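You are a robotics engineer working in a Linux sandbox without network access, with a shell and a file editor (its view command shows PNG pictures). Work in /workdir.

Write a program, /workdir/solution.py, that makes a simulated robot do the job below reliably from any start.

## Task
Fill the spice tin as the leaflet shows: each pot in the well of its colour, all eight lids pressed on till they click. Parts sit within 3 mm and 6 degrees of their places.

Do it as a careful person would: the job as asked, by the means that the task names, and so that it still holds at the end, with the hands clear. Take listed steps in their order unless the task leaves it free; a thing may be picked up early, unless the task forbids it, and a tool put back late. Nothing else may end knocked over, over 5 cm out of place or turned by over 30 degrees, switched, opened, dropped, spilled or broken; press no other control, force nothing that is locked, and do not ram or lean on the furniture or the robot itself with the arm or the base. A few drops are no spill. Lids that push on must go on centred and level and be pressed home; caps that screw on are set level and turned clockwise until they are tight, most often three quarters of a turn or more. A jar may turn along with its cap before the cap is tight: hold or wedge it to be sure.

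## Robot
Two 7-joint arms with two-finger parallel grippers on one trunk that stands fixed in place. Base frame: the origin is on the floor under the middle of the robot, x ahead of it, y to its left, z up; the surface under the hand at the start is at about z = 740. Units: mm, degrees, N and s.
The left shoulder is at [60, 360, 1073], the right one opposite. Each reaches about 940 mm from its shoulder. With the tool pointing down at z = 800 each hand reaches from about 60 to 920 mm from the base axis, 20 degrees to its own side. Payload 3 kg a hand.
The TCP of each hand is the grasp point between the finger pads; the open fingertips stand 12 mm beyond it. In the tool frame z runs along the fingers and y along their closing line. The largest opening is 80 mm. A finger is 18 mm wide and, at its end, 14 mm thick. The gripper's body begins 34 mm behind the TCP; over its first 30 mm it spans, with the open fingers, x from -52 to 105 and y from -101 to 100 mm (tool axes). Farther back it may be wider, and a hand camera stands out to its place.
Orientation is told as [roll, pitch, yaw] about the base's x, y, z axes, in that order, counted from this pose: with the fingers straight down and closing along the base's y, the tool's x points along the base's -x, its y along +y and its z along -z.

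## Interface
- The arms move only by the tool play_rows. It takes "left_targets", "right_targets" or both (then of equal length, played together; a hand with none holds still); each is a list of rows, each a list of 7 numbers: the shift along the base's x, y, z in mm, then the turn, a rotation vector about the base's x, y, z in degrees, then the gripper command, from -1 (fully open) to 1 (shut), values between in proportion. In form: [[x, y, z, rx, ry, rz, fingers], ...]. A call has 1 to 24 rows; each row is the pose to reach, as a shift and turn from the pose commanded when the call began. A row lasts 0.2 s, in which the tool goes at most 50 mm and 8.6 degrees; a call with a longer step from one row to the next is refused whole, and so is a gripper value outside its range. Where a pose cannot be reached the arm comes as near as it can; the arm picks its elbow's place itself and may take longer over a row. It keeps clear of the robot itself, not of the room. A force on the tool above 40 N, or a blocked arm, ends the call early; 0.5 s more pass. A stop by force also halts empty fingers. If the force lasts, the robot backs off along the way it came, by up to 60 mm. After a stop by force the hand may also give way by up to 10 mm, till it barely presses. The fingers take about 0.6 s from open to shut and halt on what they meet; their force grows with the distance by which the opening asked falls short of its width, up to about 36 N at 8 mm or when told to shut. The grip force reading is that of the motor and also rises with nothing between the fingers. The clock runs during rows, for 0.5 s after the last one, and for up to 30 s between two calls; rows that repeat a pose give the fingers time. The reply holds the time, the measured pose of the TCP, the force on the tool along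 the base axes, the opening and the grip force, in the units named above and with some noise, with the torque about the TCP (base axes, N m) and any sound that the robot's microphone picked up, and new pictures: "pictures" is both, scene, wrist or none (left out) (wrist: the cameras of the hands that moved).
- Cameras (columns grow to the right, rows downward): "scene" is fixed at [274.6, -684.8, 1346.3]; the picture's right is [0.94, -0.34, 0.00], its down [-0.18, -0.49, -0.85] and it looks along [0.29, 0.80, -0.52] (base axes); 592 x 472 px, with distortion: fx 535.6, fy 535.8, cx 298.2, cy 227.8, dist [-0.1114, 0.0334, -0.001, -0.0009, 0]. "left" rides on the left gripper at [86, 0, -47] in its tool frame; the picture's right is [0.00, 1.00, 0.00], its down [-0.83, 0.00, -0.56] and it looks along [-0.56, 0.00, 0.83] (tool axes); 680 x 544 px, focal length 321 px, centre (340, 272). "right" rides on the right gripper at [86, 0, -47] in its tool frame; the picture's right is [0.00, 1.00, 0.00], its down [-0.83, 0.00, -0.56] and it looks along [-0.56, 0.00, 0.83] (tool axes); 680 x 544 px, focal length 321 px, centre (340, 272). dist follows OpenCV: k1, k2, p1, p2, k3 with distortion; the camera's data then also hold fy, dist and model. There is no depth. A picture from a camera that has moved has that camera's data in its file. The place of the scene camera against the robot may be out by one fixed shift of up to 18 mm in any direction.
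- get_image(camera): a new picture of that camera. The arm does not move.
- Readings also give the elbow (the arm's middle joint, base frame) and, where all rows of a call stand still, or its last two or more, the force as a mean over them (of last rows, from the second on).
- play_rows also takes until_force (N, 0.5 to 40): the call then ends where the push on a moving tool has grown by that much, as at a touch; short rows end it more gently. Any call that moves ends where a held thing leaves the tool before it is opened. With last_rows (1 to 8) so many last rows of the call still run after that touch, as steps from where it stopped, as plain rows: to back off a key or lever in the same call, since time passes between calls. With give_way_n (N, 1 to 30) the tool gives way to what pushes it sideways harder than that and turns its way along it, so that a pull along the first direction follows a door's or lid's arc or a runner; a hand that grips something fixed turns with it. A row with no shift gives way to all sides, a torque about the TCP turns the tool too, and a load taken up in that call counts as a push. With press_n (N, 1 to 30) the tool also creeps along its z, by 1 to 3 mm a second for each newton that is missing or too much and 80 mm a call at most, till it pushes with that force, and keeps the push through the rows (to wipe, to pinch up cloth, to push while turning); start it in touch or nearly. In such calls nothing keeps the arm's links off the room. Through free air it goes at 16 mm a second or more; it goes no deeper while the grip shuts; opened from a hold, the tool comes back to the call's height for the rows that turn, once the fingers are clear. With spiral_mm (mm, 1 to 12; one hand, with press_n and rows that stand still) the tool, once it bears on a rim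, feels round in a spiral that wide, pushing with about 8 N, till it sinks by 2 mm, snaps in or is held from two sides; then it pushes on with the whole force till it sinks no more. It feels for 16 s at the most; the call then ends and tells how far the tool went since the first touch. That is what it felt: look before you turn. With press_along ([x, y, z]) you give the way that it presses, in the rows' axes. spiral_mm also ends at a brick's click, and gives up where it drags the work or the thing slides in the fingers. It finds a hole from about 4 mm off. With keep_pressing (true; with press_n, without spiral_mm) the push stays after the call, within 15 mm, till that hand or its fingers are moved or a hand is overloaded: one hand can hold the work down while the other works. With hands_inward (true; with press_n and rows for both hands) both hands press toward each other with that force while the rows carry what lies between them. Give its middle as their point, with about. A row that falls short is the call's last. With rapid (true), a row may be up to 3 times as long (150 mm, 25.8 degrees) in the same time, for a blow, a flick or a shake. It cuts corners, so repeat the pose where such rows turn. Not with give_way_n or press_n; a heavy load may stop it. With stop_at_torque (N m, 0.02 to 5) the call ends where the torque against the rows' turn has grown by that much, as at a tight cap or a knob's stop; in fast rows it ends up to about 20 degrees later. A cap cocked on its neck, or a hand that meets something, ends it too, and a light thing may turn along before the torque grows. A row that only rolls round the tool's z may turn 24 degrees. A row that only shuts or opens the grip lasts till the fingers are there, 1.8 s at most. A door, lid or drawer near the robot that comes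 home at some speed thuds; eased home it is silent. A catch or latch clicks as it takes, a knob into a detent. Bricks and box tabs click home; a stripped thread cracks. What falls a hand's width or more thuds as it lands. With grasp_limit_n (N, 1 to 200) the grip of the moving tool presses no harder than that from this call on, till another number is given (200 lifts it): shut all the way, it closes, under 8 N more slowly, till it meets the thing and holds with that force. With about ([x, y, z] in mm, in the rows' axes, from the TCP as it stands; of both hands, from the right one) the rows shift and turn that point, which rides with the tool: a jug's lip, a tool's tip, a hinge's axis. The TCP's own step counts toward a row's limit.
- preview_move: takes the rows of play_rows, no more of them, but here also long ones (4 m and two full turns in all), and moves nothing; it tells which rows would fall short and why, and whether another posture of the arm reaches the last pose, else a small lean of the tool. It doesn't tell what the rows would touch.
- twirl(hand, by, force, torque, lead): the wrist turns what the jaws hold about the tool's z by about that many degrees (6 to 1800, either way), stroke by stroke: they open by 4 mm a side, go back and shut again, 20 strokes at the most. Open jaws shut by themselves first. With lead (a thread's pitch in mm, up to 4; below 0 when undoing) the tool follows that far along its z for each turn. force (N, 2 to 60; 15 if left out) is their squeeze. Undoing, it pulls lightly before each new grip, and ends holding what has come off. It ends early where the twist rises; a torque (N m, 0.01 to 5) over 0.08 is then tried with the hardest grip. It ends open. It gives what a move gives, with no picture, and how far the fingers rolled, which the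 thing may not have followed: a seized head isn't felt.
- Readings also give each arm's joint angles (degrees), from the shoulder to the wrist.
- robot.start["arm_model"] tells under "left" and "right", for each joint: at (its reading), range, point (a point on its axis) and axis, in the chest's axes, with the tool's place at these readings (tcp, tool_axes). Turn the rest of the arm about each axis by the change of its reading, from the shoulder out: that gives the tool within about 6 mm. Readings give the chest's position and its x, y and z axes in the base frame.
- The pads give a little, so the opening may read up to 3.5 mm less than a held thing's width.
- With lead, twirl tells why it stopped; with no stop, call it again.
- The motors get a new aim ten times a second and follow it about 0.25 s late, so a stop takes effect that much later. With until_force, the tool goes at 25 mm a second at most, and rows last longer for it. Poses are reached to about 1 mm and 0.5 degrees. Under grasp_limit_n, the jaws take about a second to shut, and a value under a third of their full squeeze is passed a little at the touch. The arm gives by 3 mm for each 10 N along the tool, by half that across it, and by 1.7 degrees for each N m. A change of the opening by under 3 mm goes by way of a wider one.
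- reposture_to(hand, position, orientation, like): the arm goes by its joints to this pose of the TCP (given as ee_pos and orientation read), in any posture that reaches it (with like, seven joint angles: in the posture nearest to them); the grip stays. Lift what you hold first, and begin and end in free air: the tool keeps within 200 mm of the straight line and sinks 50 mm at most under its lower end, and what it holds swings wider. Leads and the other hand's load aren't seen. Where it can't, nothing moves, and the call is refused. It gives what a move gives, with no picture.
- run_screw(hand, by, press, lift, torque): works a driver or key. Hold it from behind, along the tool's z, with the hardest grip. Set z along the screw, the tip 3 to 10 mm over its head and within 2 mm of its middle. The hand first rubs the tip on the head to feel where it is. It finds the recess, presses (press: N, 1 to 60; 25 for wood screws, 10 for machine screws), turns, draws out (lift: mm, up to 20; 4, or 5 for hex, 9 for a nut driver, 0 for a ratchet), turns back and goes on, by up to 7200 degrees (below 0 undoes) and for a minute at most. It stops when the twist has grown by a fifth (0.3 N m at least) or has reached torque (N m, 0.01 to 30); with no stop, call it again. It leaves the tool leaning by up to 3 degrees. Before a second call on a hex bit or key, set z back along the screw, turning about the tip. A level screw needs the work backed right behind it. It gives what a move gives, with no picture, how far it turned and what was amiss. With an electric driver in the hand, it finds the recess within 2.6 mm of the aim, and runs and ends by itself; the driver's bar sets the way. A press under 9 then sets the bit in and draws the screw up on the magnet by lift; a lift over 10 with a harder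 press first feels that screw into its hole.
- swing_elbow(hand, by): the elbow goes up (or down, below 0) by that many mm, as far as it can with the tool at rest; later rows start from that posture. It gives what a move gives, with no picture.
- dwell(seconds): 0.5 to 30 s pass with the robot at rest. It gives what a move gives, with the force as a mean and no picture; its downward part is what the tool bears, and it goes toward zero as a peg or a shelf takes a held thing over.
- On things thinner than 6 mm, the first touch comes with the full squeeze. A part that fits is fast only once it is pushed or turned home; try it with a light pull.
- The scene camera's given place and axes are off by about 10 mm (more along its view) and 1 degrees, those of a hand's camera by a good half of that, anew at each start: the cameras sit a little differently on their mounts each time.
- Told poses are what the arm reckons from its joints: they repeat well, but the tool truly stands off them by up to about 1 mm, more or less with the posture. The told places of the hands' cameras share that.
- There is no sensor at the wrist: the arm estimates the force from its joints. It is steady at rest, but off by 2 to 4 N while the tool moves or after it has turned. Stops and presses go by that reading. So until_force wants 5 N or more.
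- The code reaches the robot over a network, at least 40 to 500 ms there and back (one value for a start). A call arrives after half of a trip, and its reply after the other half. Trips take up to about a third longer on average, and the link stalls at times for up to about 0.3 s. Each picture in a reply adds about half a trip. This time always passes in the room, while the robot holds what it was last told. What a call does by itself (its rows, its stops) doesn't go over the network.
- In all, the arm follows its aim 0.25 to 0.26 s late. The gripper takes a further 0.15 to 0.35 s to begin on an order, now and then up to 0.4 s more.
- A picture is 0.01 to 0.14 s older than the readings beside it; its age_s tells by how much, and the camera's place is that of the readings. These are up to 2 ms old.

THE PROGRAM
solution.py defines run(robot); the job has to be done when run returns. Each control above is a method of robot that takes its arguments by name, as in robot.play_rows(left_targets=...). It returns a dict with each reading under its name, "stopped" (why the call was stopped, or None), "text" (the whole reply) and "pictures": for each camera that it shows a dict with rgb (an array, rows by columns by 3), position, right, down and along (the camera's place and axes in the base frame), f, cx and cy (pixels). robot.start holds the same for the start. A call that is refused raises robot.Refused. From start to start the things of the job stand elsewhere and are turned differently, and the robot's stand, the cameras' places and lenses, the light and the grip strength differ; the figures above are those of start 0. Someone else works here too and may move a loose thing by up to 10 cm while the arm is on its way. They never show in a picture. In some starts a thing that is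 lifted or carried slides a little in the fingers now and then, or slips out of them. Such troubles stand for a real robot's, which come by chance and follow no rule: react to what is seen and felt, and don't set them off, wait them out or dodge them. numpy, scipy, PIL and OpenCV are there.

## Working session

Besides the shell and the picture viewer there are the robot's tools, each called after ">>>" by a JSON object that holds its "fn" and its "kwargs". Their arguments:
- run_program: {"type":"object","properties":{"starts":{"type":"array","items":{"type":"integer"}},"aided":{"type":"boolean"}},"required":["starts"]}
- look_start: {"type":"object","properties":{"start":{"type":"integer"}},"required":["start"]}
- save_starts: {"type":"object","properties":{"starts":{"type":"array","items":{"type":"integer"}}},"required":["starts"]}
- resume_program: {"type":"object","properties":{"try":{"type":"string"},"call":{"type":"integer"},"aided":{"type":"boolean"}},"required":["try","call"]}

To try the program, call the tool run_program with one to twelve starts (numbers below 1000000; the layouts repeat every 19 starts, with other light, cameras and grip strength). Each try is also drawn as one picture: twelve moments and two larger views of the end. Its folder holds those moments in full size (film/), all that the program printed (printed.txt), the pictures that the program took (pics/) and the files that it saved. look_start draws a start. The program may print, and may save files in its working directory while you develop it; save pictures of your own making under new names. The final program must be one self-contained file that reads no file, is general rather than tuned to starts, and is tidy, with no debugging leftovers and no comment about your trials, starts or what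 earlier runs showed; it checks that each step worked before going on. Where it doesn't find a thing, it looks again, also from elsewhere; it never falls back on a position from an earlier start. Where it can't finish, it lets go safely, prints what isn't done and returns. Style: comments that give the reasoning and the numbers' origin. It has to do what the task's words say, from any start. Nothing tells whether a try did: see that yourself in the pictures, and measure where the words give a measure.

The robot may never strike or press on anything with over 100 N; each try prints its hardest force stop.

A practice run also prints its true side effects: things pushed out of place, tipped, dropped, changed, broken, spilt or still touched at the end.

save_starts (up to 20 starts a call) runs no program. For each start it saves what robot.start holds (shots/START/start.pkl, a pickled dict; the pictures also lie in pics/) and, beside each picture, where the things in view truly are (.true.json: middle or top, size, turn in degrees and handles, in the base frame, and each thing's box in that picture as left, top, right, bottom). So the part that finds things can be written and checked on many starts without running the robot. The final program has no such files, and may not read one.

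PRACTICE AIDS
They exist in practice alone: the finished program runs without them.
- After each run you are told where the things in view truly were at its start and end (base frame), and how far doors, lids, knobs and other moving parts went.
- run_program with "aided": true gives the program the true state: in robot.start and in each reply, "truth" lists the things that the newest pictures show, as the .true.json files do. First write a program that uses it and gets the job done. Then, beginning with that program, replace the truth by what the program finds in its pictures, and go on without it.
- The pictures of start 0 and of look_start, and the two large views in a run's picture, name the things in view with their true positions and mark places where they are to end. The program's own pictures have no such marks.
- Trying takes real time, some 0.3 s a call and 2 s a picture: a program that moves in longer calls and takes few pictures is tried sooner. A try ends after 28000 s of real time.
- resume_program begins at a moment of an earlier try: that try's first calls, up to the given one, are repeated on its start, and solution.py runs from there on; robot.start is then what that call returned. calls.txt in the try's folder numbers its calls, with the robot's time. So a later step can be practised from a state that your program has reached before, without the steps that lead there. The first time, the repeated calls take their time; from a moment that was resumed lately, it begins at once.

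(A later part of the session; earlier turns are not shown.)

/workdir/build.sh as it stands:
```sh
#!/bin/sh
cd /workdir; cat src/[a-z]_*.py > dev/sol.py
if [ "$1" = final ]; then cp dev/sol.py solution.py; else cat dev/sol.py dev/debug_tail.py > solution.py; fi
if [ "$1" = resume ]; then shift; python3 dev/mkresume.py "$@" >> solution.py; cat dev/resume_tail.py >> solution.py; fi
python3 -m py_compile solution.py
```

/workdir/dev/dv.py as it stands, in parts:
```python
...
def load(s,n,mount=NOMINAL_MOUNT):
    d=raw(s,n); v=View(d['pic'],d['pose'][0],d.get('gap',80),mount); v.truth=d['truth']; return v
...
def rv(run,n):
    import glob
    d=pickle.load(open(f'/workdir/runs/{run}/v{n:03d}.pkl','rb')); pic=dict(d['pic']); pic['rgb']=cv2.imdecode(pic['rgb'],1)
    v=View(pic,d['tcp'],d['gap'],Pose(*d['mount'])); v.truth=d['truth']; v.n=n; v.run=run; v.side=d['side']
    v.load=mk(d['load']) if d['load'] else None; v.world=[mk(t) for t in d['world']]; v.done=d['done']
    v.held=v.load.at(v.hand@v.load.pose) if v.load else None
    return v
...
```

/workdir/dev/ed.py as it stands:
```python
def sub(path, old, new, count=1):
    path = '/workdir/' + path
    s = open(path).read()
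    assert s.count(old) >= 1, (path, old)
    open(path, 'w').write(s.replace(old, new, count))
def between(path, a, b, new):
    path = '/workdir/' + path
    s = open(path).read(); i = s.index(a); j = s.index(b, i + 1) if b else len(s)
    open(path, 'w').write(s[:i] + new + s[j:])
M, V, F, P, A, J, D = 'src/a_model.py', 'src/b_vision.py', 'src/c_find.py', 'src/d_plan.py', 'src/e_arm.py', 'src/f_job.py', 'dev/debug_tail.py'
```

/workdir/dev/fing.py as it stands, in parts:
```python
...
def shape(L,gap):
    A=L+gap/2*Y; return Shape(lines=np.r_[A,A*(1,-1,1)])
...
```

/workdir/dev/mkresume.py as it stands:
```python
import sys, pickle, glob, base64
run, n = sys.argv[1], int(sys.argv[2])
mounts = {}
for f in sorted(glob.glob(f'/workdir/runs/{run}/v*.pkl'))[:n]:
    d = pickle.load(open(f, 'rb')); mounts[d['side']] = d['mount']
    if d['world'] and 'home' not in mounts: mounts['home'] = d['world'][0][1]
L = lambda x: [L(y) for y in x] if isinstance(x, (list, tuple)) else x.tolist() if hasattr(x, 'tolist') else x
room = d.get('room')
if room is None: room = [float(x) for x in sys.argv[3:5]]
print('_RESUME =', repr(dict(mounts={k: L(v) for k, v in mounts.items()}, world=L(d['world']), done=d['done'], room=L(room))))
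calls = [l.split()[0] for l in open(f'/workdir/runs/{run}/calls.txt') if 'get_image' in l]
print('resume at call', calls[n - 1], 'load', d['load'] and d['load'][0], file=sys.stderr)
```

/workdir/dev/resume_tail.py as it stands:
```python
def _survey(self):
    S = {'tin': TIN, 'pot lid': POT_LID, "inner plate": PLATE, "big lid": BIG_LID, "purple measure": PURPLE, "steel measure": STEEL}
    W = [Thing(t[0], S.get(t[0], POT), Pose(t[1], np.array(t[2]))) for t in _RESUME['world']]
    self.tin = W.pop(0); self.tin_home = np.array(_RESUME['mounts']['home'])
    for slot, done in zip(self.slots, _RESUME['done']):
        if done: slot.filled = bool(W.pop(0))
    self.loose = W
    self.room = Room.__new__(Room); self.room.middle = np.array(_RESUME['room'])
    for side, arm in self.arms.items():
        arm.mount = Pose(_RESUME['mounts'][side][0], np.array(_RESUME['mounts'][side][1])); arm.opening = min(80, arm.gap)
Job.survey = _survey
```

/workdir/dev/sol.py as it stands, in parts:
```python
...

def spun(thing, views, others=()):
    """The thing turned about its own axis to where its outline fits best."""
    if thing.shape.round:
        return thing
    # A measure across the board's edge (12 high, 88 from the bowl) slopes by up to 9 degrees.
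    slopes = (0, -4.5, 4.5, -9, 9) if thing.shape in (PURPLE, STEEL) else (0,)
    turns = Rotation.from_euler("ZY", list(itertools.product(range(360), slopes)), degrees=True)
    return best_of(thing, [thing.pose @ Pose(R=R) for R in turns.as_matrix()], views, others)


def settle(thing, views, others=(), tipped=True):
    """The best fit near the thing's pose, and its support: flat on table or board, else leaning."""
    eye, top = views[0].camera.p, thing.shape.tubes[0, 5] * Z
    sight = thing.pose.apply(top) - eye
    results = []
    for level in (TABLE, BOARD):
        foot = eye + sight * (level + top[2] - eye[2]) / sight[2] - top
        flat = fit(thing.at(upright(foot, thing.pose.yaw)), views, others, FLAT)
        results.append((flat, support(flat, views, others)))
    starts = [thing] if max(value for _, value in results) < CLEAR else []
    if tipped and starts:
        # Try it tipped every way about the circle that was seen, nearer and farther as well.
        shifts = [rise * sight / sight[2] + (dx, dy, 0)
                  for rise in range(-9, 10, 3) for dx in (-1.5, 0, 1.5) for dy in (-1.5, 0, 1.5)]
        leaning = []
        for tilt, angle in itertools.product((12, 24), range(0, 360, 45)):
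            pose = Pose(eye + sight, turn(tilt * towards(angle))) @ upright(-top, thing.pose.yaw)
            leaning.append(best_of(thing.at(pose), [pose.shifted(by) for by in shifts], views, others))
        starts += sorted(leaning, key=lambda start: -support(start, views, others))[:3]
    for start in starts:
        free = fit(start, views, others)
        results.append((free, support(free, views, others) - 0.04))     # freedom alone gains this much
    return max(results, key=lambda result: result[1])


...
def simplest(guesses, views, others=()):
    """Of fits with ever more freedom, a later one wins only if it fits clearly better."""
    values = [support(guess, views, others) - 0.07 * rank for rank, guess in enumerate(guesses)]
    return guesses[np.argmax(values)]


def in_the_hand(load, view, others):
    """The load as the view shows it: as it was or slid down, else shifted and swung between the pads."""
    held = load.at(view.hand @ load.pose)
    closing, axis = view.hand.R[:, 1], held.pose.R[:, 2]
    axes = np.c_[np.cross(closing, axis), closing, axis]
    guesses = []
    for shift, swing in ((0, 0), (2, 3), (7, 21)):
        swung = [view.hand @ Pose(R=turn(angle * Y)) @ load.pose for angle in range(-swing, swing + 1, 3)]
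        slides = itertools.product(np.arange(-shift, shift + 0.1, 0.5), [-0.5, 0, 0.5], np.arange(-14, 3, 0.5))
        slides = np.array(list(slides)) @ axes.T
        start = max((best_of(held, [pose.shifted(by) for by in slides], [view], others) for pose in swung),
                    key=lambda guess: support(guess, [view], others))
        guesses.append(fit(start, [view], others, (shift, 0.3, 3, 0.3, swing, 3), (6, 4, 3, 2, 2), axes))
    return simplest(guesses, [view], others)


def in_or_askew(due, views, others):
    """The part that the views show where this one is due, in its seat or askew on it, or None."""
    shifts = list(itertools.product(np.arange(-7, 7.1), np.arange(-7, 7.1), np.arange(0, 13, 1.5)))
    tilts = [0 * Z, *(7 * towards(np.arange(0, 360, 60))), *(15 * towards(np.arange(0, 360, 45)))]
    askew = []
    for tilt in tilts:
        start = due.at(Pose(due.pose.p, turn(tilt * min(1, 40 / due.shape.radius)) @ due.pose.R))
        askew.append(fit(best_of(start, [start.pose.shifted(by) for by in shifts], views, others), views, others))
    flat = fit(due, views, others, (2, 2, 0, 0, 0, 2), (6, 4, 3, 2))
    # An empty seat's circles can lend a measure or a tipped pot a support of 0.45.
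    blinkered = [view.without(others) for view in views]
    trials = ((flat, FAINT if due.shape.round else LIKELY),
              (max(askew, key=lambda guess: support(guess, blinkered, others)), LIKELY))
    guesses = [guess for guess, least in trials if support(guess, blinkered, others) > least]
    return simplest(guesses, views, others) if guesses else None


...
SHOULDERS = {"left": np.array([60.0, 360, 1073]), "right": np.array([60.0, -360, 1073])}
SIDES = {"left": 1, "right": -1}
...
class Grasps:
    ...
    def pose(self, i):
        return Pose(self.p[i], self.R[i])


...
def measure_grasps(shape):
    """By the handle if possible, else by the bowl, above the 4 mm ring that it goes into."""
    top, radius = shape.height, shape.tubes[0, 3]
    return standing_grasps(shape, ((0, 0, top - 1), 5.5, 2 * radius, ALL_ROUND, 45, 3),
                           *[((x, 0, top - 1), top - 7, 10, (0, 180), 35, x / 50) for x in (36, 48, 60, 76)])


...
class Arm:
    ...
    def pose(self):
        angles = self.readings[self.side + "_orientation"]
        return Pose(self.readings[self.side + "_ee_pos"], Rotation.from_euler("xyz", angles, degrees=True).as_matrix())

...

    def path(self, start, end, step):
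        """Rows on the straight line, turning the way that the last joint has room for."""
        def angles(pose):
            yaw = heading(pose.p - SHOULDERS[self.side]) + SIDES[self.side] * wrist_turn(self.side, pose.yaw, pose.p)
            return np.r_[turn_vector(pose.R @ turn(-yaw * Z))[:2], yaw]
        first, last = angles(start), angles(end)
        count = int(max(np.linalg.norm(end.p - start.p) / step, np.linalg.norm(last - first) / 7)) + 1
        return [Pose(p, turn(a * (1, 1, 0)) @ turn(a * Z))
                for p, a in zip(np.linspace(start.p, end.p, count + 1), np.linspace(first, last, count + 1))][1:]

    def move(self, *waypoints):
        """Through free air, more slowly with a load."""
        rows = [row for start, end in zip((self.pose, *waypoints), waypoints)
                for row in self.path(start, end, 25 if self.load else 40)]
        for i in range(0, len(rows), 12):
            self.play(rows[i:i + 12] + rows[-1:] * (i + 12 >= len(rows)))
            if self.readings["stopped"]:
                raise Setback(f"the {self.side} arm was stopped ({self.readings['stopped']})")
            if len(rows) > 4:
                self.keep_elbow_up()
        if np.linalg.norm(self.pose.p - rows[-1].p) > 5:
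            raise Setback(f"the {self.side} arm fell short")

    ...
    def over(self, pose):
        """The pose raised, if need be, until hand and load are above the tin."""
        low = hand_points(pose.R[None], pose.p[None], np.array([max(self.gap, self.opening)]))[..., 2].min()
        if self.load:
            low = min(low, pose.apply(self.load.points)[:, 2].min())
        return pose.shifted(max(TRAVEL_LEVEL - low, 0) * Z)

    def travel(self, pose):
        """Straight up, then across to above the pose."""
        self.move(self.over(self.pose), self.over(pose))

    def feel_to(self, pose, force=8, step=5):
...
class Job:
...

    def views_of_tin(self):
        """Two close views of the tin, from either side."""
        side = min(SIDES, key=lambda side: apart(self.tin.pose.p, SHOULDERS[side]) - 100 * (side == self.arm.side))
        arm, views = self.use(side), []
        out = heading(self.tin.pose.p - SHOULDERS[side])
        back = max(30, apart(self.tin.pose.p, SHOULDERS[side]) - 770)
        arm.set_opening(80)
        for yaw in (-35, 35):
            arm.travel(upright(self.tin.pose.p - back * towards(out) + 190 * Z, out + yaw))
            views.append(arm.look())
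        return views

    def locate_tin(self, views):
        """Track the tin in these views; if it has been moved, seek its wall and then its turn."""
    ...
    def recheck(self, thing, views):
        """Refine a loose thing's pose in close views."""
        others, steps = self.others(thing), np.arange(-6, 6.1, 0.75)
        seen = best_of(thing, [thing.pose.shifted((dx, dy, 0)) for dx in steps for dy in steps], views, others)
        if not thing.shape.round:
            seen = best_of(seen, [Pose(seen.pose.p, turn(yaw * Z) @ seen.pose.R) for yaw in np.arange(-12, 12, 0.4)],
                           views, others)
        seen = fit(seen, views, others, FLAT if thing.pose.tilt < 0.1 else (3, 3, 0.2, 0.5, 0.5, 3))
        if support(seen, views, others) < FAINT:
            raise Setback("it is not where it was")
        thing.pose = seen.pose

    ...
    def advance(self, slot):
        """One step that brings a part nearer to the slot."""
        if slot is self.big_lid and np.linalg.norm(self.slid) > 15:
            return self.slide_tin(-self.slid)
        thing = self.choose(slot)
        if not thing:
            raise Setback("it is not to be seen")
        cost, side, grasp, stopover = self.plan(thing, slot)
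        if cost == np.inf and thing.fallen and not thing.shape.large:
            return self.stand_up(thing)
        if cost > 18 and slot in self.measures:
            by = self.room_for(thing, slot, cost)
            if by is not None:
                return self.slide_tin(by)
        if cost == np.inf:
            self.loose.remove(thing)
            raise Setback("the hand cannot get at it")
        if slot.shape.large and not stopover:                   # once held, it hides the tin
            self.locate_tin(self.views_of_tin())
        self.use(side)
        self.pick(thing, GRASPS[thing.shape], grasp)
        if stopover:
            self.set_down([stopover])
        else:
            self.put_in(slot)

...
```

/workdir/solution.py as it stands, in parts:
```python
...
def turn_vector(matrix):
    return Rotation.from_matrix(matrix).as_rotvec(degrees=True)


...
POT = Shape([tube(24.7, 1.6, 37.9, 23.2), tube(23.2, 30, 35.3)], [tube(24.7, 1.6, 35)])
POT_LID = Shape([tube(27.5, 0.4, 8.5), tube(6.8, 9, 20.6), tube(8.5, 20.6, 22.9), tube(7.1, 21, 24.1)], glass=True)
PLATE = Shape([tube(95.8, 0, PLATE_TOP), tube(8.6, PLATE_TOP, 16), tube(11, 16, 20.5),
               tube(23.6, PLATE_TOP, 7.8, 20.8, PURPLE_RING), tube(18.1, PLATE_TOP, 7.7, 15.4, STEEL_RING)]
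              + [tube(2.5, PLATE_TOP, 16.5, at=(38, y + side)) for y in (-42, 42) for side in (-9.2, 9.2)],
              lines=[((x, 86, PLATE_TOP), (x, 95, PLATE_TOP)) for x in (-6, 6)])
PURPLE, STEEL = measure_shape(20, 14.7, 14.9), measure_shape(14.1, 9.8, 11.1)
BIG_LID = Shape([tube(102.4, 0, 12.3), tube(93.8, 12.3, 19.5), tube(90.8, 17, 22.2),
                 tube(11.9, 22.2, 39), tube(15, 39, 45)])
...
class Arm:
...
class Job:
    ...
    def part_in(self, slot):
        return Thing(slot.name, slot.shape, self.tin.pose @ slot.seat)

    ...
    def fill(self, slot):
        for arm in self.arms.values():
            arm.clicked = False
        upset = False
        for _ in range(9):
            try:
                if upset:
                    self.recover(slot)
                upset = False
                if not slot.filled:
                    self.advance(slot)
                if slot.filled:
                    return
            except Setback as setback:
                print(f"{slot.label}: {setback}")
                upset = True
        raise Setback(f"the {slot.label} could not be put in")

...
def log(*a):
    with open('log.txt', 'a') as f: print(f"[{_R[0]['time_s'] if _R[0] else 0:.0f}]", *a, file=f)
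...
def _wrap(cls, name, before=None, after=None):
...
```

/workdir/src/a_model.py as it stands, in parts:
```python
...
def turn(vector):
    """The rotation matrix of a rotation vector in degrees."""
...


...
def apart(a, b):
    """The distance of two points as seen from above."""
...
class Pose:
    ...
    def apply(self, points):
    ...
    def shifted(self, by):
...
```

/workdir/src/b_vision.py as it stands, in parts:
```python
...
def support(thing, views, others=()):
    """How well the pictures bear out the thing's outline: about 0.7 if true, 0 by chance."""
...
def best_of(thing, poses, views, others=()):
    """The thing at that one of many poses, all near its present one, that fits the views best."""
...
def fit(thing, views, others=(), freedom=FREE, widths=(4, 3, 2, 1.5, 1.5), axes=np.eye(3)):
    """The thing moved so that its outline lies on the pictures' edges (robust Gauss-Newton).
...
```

View /tmp/a.png

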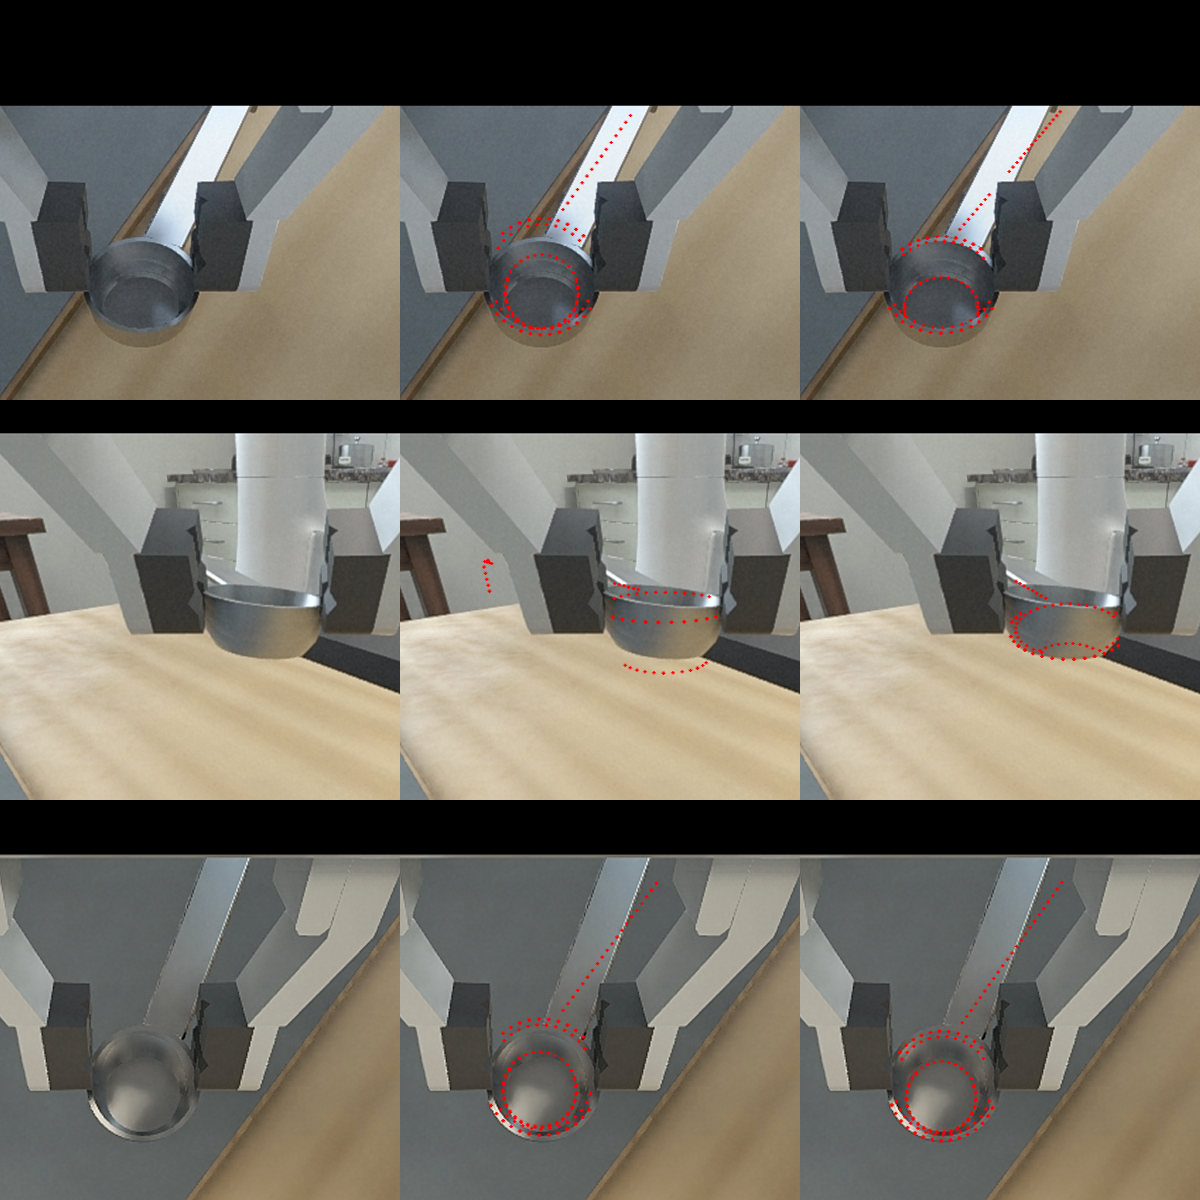

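```bash
cd /workdir && python3 - <<'E'
import sys; sys.path.insert(0,'dev')
from ed import *
between(F,'def spun','def settle','''def spun(thing, views, others=(), most=180):
    """The thing turned about its own axis, by so much at the most, to where its outline fits best."""
    if thing.shape.round:
        return thing
    # A measure across the board's edge (12 high, 88 from the bowl) slopes by up to 9 degrees.
    slopes = (0, -4.5, 4.5, -9, 9) if most == 180 and not thing.shape.large else (0,)
    turns = Rotation.from_euler("ZY", list(itertools.product(range(-most, most + 1), slopes)), degrees=True)
    return best_of(thing, [thing.pose @ Pose(R=R) for R in turns.as_matrix()], views, others)


''')
between(F,'    guesses = []\n    for shift, swing','def in_or_askew','''    guesses = []
    for shift, swing in ((0, 0), (2, 3), (7, 21)):
        spin = (swing + 9) * (view.gap > 20)                    # held by its bowl, a measure can turn too
        held = spun(held, [view], others, spin)
        swung = [Pose(view.hand.p, turn(angle * closing)) @ held.pose.shifted(-view.hand.p)
                 for angle in range(-swing, swing + 1, 3)]
        slides = itertools.product(np.arange(-shift, shift + 0.1, 0.5), [-0.5, 0, 0.5], np.arange(-14, 3, 0.5))
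        slides = np.array(list(slides)) @ axes.T
        starts = [best_of(held, [pose.shifted(by) for by in slides], [view], others) for pose in swung]
        start = max((spun(start, [view], others, spin) for start in starts),
                    key=lambda guess: support(guess, [view], others))
        guesses.append(fit(start, [view], others, (shift, 0.3, 3, 0.3, swing, 3), (6, 4, 3, 2, 2), axes))
    return simplest(guesses, [view], others)


''')
between(A,'    def move(self','        for i in range(0, len(rows), 12)','''    def move(self, pose):
        self.follow(self.path(self.pose, pose))

    def follow(self, rows):
        """Through free air, where nothing should stop the arm."""
''')
sub(A,'''    def path(self, start, end, step):
        """Rows on the straight line, turning the way that the last joint has room for."""
''','''    def path(self, start, end, step=None):
        """Rows on the straight line, turning the way that the last joint has room for."""
''')
sub(A,'''        first, last = angles(start), angles(end)
''','''        first, last, step = angles(start), angles(end), step or (25 if self.load else 36)
''')
sub(A,'''        if self.load:
            low = min(low, pose.apply(self.load.points)[:, 2].min())
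''','''        if self.load:                   # it may have swung in the fingers, by up to 20 degrees
            low = min(low, pose.apply(self.load.points)[:, 2].min() - self.load.shape.radius / 3)
''')
sub(A,'''        self.move(self.over(self.pose), self.over(pose))
''','''        start = self.over(self.pose)
        self.follow(self.path(self.pose, start) + [self.over(row) for row in self.path(start, self.over(pose))])
''')
sub(P,"top - 7, 10, (0, 180)","top - 7, 10.7, (0, 180)")
E
grep -n "\.move(" src/*.py; ./build.sh; cd dev; python3 th.py 020 'measure' 1.2; cd ..; s=92; n=$(grep -n "PLAN inner" runs/020_start$s/log.txt | head -1 | cut -d: -f1); tail -n +$n runs/020_start$s/log.txt | cut -c1-200 | head -36
```

```text
src/e_arm.py:112:        self.move(self.over(self.pose.shifted(75 * Z)))
src/f_job.py:345:            arm.move(arm.pose.at_height(thing.points[:, 2].max() + FINGERTIP - 6))
src/f_job.py:347:        arm.move(arm.pose.shifted(80 * arm.pose.R[:, 2]))       # what leans on the hand slides off it
src/f_job.py:348:        arm.move(arm.over(arm.pose))
src/f_job.py:387:        arm.move(aim(20))
src/f_job.py:445:        arm.move(arm.pose.shifted(70 * Z))
src/f_job.py:489:        arm.move(arm.over(arm.pose))
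020_start76 172 steel [  5.2  -1.  -20.3] err [ -0.7   5.  -25.3] -146.7 [[0.41, 0.44, 0.44]]
020_start76 191 steel [  6.2  -1.1 -21.3] err [  0.2   2.4 -20.3] -149.5 [[0.46, 0.44, 0.45]]
020_start78 120 purple [ -2.3   1.2 -17.5] err [-1.   1.6  0.7] 0.2 [[0.6, 0.62, 0.61]]
020_start79 126 purple [ -2.7   0.1 -18.8] err [-2.6  0.2  0.3] 0.4 [[0.61, 0.66, 0.65]]
020_start79 135 steel [ -0.2  -0.3 -16.6] err [-0.4 -1.7  1.1] 0.0 [[0.42, 0.42, 0.41]]
020_start80 114 purple [-48.5   0.2 -20.2] err [-1.3 -0.4 -0.2] 0.1 [[0.61, 0.63, 0.63], [0.59, 0.61, 0.61]]
020_start80 120 steel [ -0.5  -0.6 -19.2] err [-3.4 -2.4 -0.7] -3.6 [[0.19, 0.36, 0.37]]
020_start83 110 purple [  2.8   0.4 -18.8] err [-2.3  0.5  0.9] 0.1 [[0.49, 0.55, 0.55]]
020_start85 111 purple [ -2.1   1.3 -17.7] err [-0.6  1.6 -0.1] -0.5 [[0.62, 0.68, 0.63]]
020_start91 123 steel [  4.8  -0.2 -22.2] err [-10.7 -16.6  -0.1] -0.1 [[0.47, 0.54, 0.57]]
020_start92 129 purple [ -2.6   0.  -19.3] err [-2.  -0.5 -0.4] 0.1 [[0.63, 0.63, 0.63]]
020_start92 138 steel [-35.9   0.1 -16.1] err [-0.7  1.2  0. ] 0.3 [[0.58, 0.56, 0.56], [0.65, 0.65, 0.65]]
purple 23 [-0.6  0.  -0.1] [0.9 0.6 0.8] [2.6 1.6 3.3]
steel 15 [-1.  -0.9 -3.9] [2.7 4.5 8.3] [10.7 16.6 25.3]
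[616] PLAN inner plate [767.6 392.9 752. ] y-90.0 t0.0 cost 2.4 left lean 0.0 w 22.0 
[624]   tin [95, 96] True 0.76 [734.2  79.1 750.3] y-90.2 t0.0 err [-0.8 -0.9 -1.7] tilt 0.0/0 dyaw -0.2
[636]   recheck [97] None 0.76 [767.4 393.2 752. ] y-90.1 t0.0 err [0.4 1.2 0.3] tilt 0.0/0 dyaw -0.1
[639]   recheck [98] None 0.71 [767.1 393.1 752. ] y-90.1 t0.0 err [0.1 1.1 0.3] tilt 0.0/0 dyaw -0.1
[639]   recheck [98, 97] None 0.76 [767.2 393.2 752. ] y-90.1 t0.0 err [0.2 1.2 0.3] tilt 0.0/0 dyaw -0.1
[644]   picked [ -0.4  -0.1 -17.8] [0.2 0. ] 20.6 [  0  51  -2  85   2  42 -14]
[648]   load 99 0.63 0.63 0.63 [ -0.4   0.1 -17.6] axis [0.2 0. ] gap 20.6 err [1.2 0.8 0.2] tilt 0.0/0 dyaw -0.1
[653]   load 100 0.63 0.63 0.63 [ -0.4   0.1 -17.6] axis [0.2 0.1] gap 20.6 err [0.9 0.6 0.4] tilt 0.0/0 dyaw -0.0
[658]     play l {'until_force': 7} left [ -0.9  -0.8 -12.9] F [1.5, 2.0, 0.4] gap 20.6 ['stopped in row 9 (left hand): FORCE']
[660]   load 101 0.43 0.59 0.59 [ -0.8  -0.1 -17.7] axis [1.5 1. ] gap 20.6 err [ 0.1  1.3 -0.7] tilt 1.8/2 dyaw 0.4
[664]   load 102 0.58 0.61 0.61 [ -0.8  -0.2 -17.7] axis [1.5 1.1] gap 20.6 err [ 0.7  2.  -0.5] tilt 0.3/0 dyaw -0.1
[669]     play l {'until_force': 7} left [  0.   -0.2 -15. ] F [-0.4, -0.7, -0.5] gap 20.6 ['stopped in row 8 (left hand): FORCE']
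[670]   load 103 0.53 0.62 0.62 [ -1.1  -0.5 -17.5] axis [2.3 1.8] gap 20.6 err [0.6 0.9 0.3] tilt 1.1/1 dyaw -0.1
[674]   load 104 0.64 0.63 0.63 [ -1.1  -0.5 -17.5] axis [2.3 1.8] gap 20.6 err [ 0.3  1.3 -0. ] tilt 0.1/0 dyaw -0.2
[680]     play l {'until_force': 7} left [ -0.5  -0.2 -15.3] F [0.7, 1.8, -1.0] gap 20.4 ['stopped in row 7 (left hand): FORCE']
[680] !! RECOVER inner plate [735.   79.1 845.1] y-11.3 t2.9 20.4 ["stopped in row 7 (left hand): the force on the tool changed by as much as was asked; the commanded pose now lies on the row's line, 
[684]   load 105 0.56 0.62 0.62 [ -1.1  -0.6 -17.5] axis [2.3 2.1] gap 20.4 err [-0.1  0.9 -0.5] tilt 0.5/1 dyaw 0.2
[705] !! FIND [] (array([735. ,  79.1, 845.1]),)
[705] PLAN inner plate [660. 375. 752.] y180.0 t0.0 cost 2.6 left lean 0.0 w 22.0 
[713]   tin [108, 109] True 0.78 [735.8  80.9 752.4] y-90.1 t0.0 err [0.8 0.9 0.4] tilt 0.0/0 dyaw -0.1
[718]   recheck [110] None 0.75 [660.3 374.7 752. ] y-179.4 t0.0 err [0.3 1.7 0.3] tilt 0.0/0 dyaw -0.4
[721] !! SETBACK in recheck it is not where it was
[721] !! RECOVER inner plate [660.8 374.  802. ] y-55.4 t0.3 37.7 []
[730] !! FIND ['inner plate'] (array([660.8, 374. , 802. ]),)
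[740] STOCK 116 118 {} missing [] []
[740] STOCK 116 118 {'levels': array([770., 794., 818., 842.])} missing [] []
[740] PLAN inner plate [687.6 290.8 752. ] y179.5 t0.0 cost 2.6 left lean 0.0 w 22.0 
[749]   tin [119, 120] True 0.77 [735.6  80.7 752.4] y-90.1 t0.0 err [0.6 0.7 0.4] tilt 0.0/0 dyaw -0.1
[755]   recheck [121] None 0.76 [687.4 291.3 752. ] y179.3 t0.0 err [0.4 1.3 0.3] tilt 0.0/0 dyaw 0.3
[758]   recheck [122] None 0.69 [687.4 291.2 752. ] y179.3 t0.0 err [0.4 1.2 0.3] tilt 0.0/0 dyaw 0.3
[758]   recheck [122, 121] None 0.75 [687.4 291.3 752. ] y179.3 t0.0 err [0.4 1.3 0.3] tilt 0.0/0 dyaw 0.3
[763]   picked [  0.2  -0.  -18. ] [ 0.1 -0.2] 20.7 [ -2  41   8 106  -9  32 -48]
[768]   load 123 0.59 0.61 0.61 [  0.2  -0.  -17.7] axis [ 0.1 -0.2] gap 20.7 err [-0.3  0.5  0.1] tilt 0.1/0 dyaw -0.3
[772]   load 124 0.60 0.62 0.62 [  0.2  -0.  -17.7] axis [ 0.1 -0.3] gap 20.7 err [-0.1  0.9 -0. ] tilt 0.1/0 dyaw -0.8
[792]   tin [125, 126] True 0.82 [735.6  80.8 752.2] y-90.1 t0.0 err [0.6 0.8 0.2] tilt 0.0/0 dyaw -0.1
[792]   sits inner plate [125, 126] [0.5 0.8 0. ] tilt 0.0 [0.78, 0.78] err [0.1 1.6 0.5] tilt 0.0/0 dyaw 0.0
```

```bash
cd /workdir && python3 - <<'E'
import sys; sys.path.insert(0,'dev')
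from ed import *
sub(F,'''        spin = (swing + 9) * (view.gap > 20)                    # held by its bowl, a measure can turn too
        held = spun(held, [view], others, spin)
        swung = [Pose(view.hand.p, turn(angle * closing)) @ held.pose.shifted(-view.hand.p)
                 for angle in range(-swing, swing + 1, 3)]
''','''        spin = swing * (view.gap > 20)                          # held by its bowl, a measure can turn too
        swung = [view.hand @ Pose(R=turn(angle * Y)) @ load.pose for angle in range(-swing, swing + 1, 3)]
''')
sub(J,'np.arange(-12, 12, 0.4)','np.arange(-24, 24, 0.4)')
sub(J,'''    def views_of_tin(self):
        """Two close views of the tin, from either side."""
        side = min(SIDES, key=lambda side: apart(self.tin.pose.p, SHOULDERS[side]) - 100 * (side == self.arm.side))
''','''    def views_of_tin(self, side=None):
        """Two close views of the tin, by the arm at work unless the other one is much nearer."""
        side = side or min(SIDES, key=lambda s: apart(self.tin.pose.p, SHOULDERS[s]) - 100 * (s == self.arm.side))
''')
sub(J,'''        if slot.shape.large and not stopover:                   # once held, it hides the tin
            self.locate_tin(self.views_of_tin())
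''','''        if slot.shape.large and not stopover:
            # Once held, it hides the tin. The plate has 1 mm of play, about as much as the arms disagree.
            self.locate_tin(self.views_of_tin(side))
''')
E
./build.sh; cd dev; python3 th.py 020 'steel' 1.2; python3 - <<'E'
from dv import *
print([rv('020_start92',n).side for n in (95,96,108)])
E
```

```text
020_start76 172 steel [  5.   -1.2 -19.3] err [ -1.5   3.2 -21.8] -140.8 [[0.25, 0.4, 0.44]]
020_start76 191 steel [  8.4  -0.9 -22.5] err [  0.8   2.  -20.6] -145.1 [[0.21, 0.28, 0.44]]
020_start79 135 steel [ -0.2   0.1 -16.7] err [-0.5 -1.4  1. ] 0.0 [[0.42, 0.42, 0.41]]
020_start80 120 steel [  5.9  -1.  -30.7] err [-1.5  8.3 -1.5] 4.7 [[0.2, 0.28, 0.38]]
020_start92 138 steel [-35.9   0.1 -16.1] err [-0.7  1.2  0. ] 0.3 [[0.58, 0.56, 0.56], [0.65, 0.65, 0.65]]
steel 15 [-0.2  0.7 -3.8] [0.7 2.4 7.7] [ 1.5  8.3 21.8]
['right', 'right', 'left']
```

```bash
cd /workdir && for r in runs/01[1-8]_* runs/020*; do echo "$(basename $r): $(grep -E "slipped|not where it was" $r/printed.txt | sed 's/: it slipped out of the fingers/=SLIP/; s/: it is not where it was/=moved/' | tr '\n' ';')"; done
```

```text
011_start0: 
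011_start12: mustard pot: the mustard is not where it was;
012_start0: salt pot: the salt is not where it was;
012_start12: turmeric pot: the turmeric is not where it was;
013_start0: 
014_start0: 
015_start39: chilli pot=moved;
015_start43: mustard pot=SLIP;mustard pot=moved;
015_start46: salt pot=moved;
015_start48: chilli pot=SLIP;
015_start49: big lid=SLIP;
015_start51: inner plate=SLIP;
016_start39: 
016_start43: salt pot=moved;
016_start44: 
016_start46: 
016_start47: 
016_start48: 
016_start52: 
016_start56: curry leaf pot's lid=moved;
017_start48: turmeric pot=SLIP;big lid=SLIP;
017_start52: curry leaf pot=SLIP;inner plate=moved;
018_start48: steel measure=SLIP;
020_start76: chilli pot=moved;steel measure=SLIP;steel measure=moved;
020_start78: salt pot=moved;mustard pot=SLIP;
020_start79: salt pot=SLIP;dal pot=SLIP;
020_start80: salt pot=moved;
020_start83: chilli pot's lid=moved;
020_start85: curry leaf pot=moved;steel measure=SLIP;
020_start88: 
020_start91: salt pot=moved;
020_start92: inner plate=moved;
020_start93: mustard pot=moved;
```

```bash
cd /workdir && cat > dev/sab_slip.py <<'E'


# ---- DEV: let parts go in mid-carry to exercise the recovery ----
_rng = np.random.default_rng(); _DUE = [None]; _DROPPED = set()
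_CHANCE = {POT: 0.6, POT_LID: 0.3, PLATE: 0.7, BIG_LID: 0.7, PURPLE: 0.6, STEEL: 0.6}
def _arm_it(s, r, th, G, g):
    _DUE[0] = None
    if _SLOT[0] not in _DROPPED and _rng.random() < _CHANCE[th.shape]:
        _DUE[0] = _rng.uniform(40, 110 + apart(th.pose.p, s.part_in(_SLOT[0]).pose.p))
    _DROPPED.add(_SLOT[0])
_wrap(Job, 'pick', after=_arm_it)
_play = Arm.play
def _sab(self, poses, **k):
    if self.load and _DUE[0] is not None and not k:
        way = np.cumsum(np.linalg.norm(np.diff([self.pose.p] + [p.p for p in poses], axis=0), axis=1))
        if way[-1] > _DUE[0]:
            i = int(np.argmax(way > _DUE[0])); _DUE[0] = None; start = self.pose
            rows = [[*map(float, np.r_[p.p - start.p, turn_vector(p.R @ start.R.T)]), 1. if j < i - 1 else 1 - (self.gap + 7) / 40] for j, p in enumerate((poses + poses[-1:] * 3)[:i + 3])]
            self.readings.update(self.robot.play_rows(**{self.side + '_targets': rows}))
            log('!! DROP', self.load.name, self.pose.p); poses = [self.pose] * 2
        else: _DUE[0] -= way[-1]
    _play(self, poses, **k)
Arm.play = _sab
_fill = Job.fill; _SLOT = [None]
def _fill2(self, slot):
    _SLOT[0] = slot; _fill(self, slot)
Job.fill = _fill2
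def _fallen(s, r, *a, **k):
    for t in _SEEN.values():
        if t['tilt'] > 4: log('!! TILTED', t['name'], t['centre'], t['tilt'])
    _SEEN.clear()
_SEEN = {}
_wrap(Arm, 'look', after=lambda s, r: _SEEN.update({(t['name'], round(t['centre'][0] / 20), round(t['centre'][1] / 20)): t for t in _TRUTH[0] or []}))
_wrap(Job, 'scan', before=lambda *a, **k: _SEEN.clear(), after=_fallen)
E
./build.sh && cat dev/sab_slip.py >> solution.py && sed -i 's/for _ in range(9):/for _ in range(5):/' solution.py
```

```text
(no output)
```

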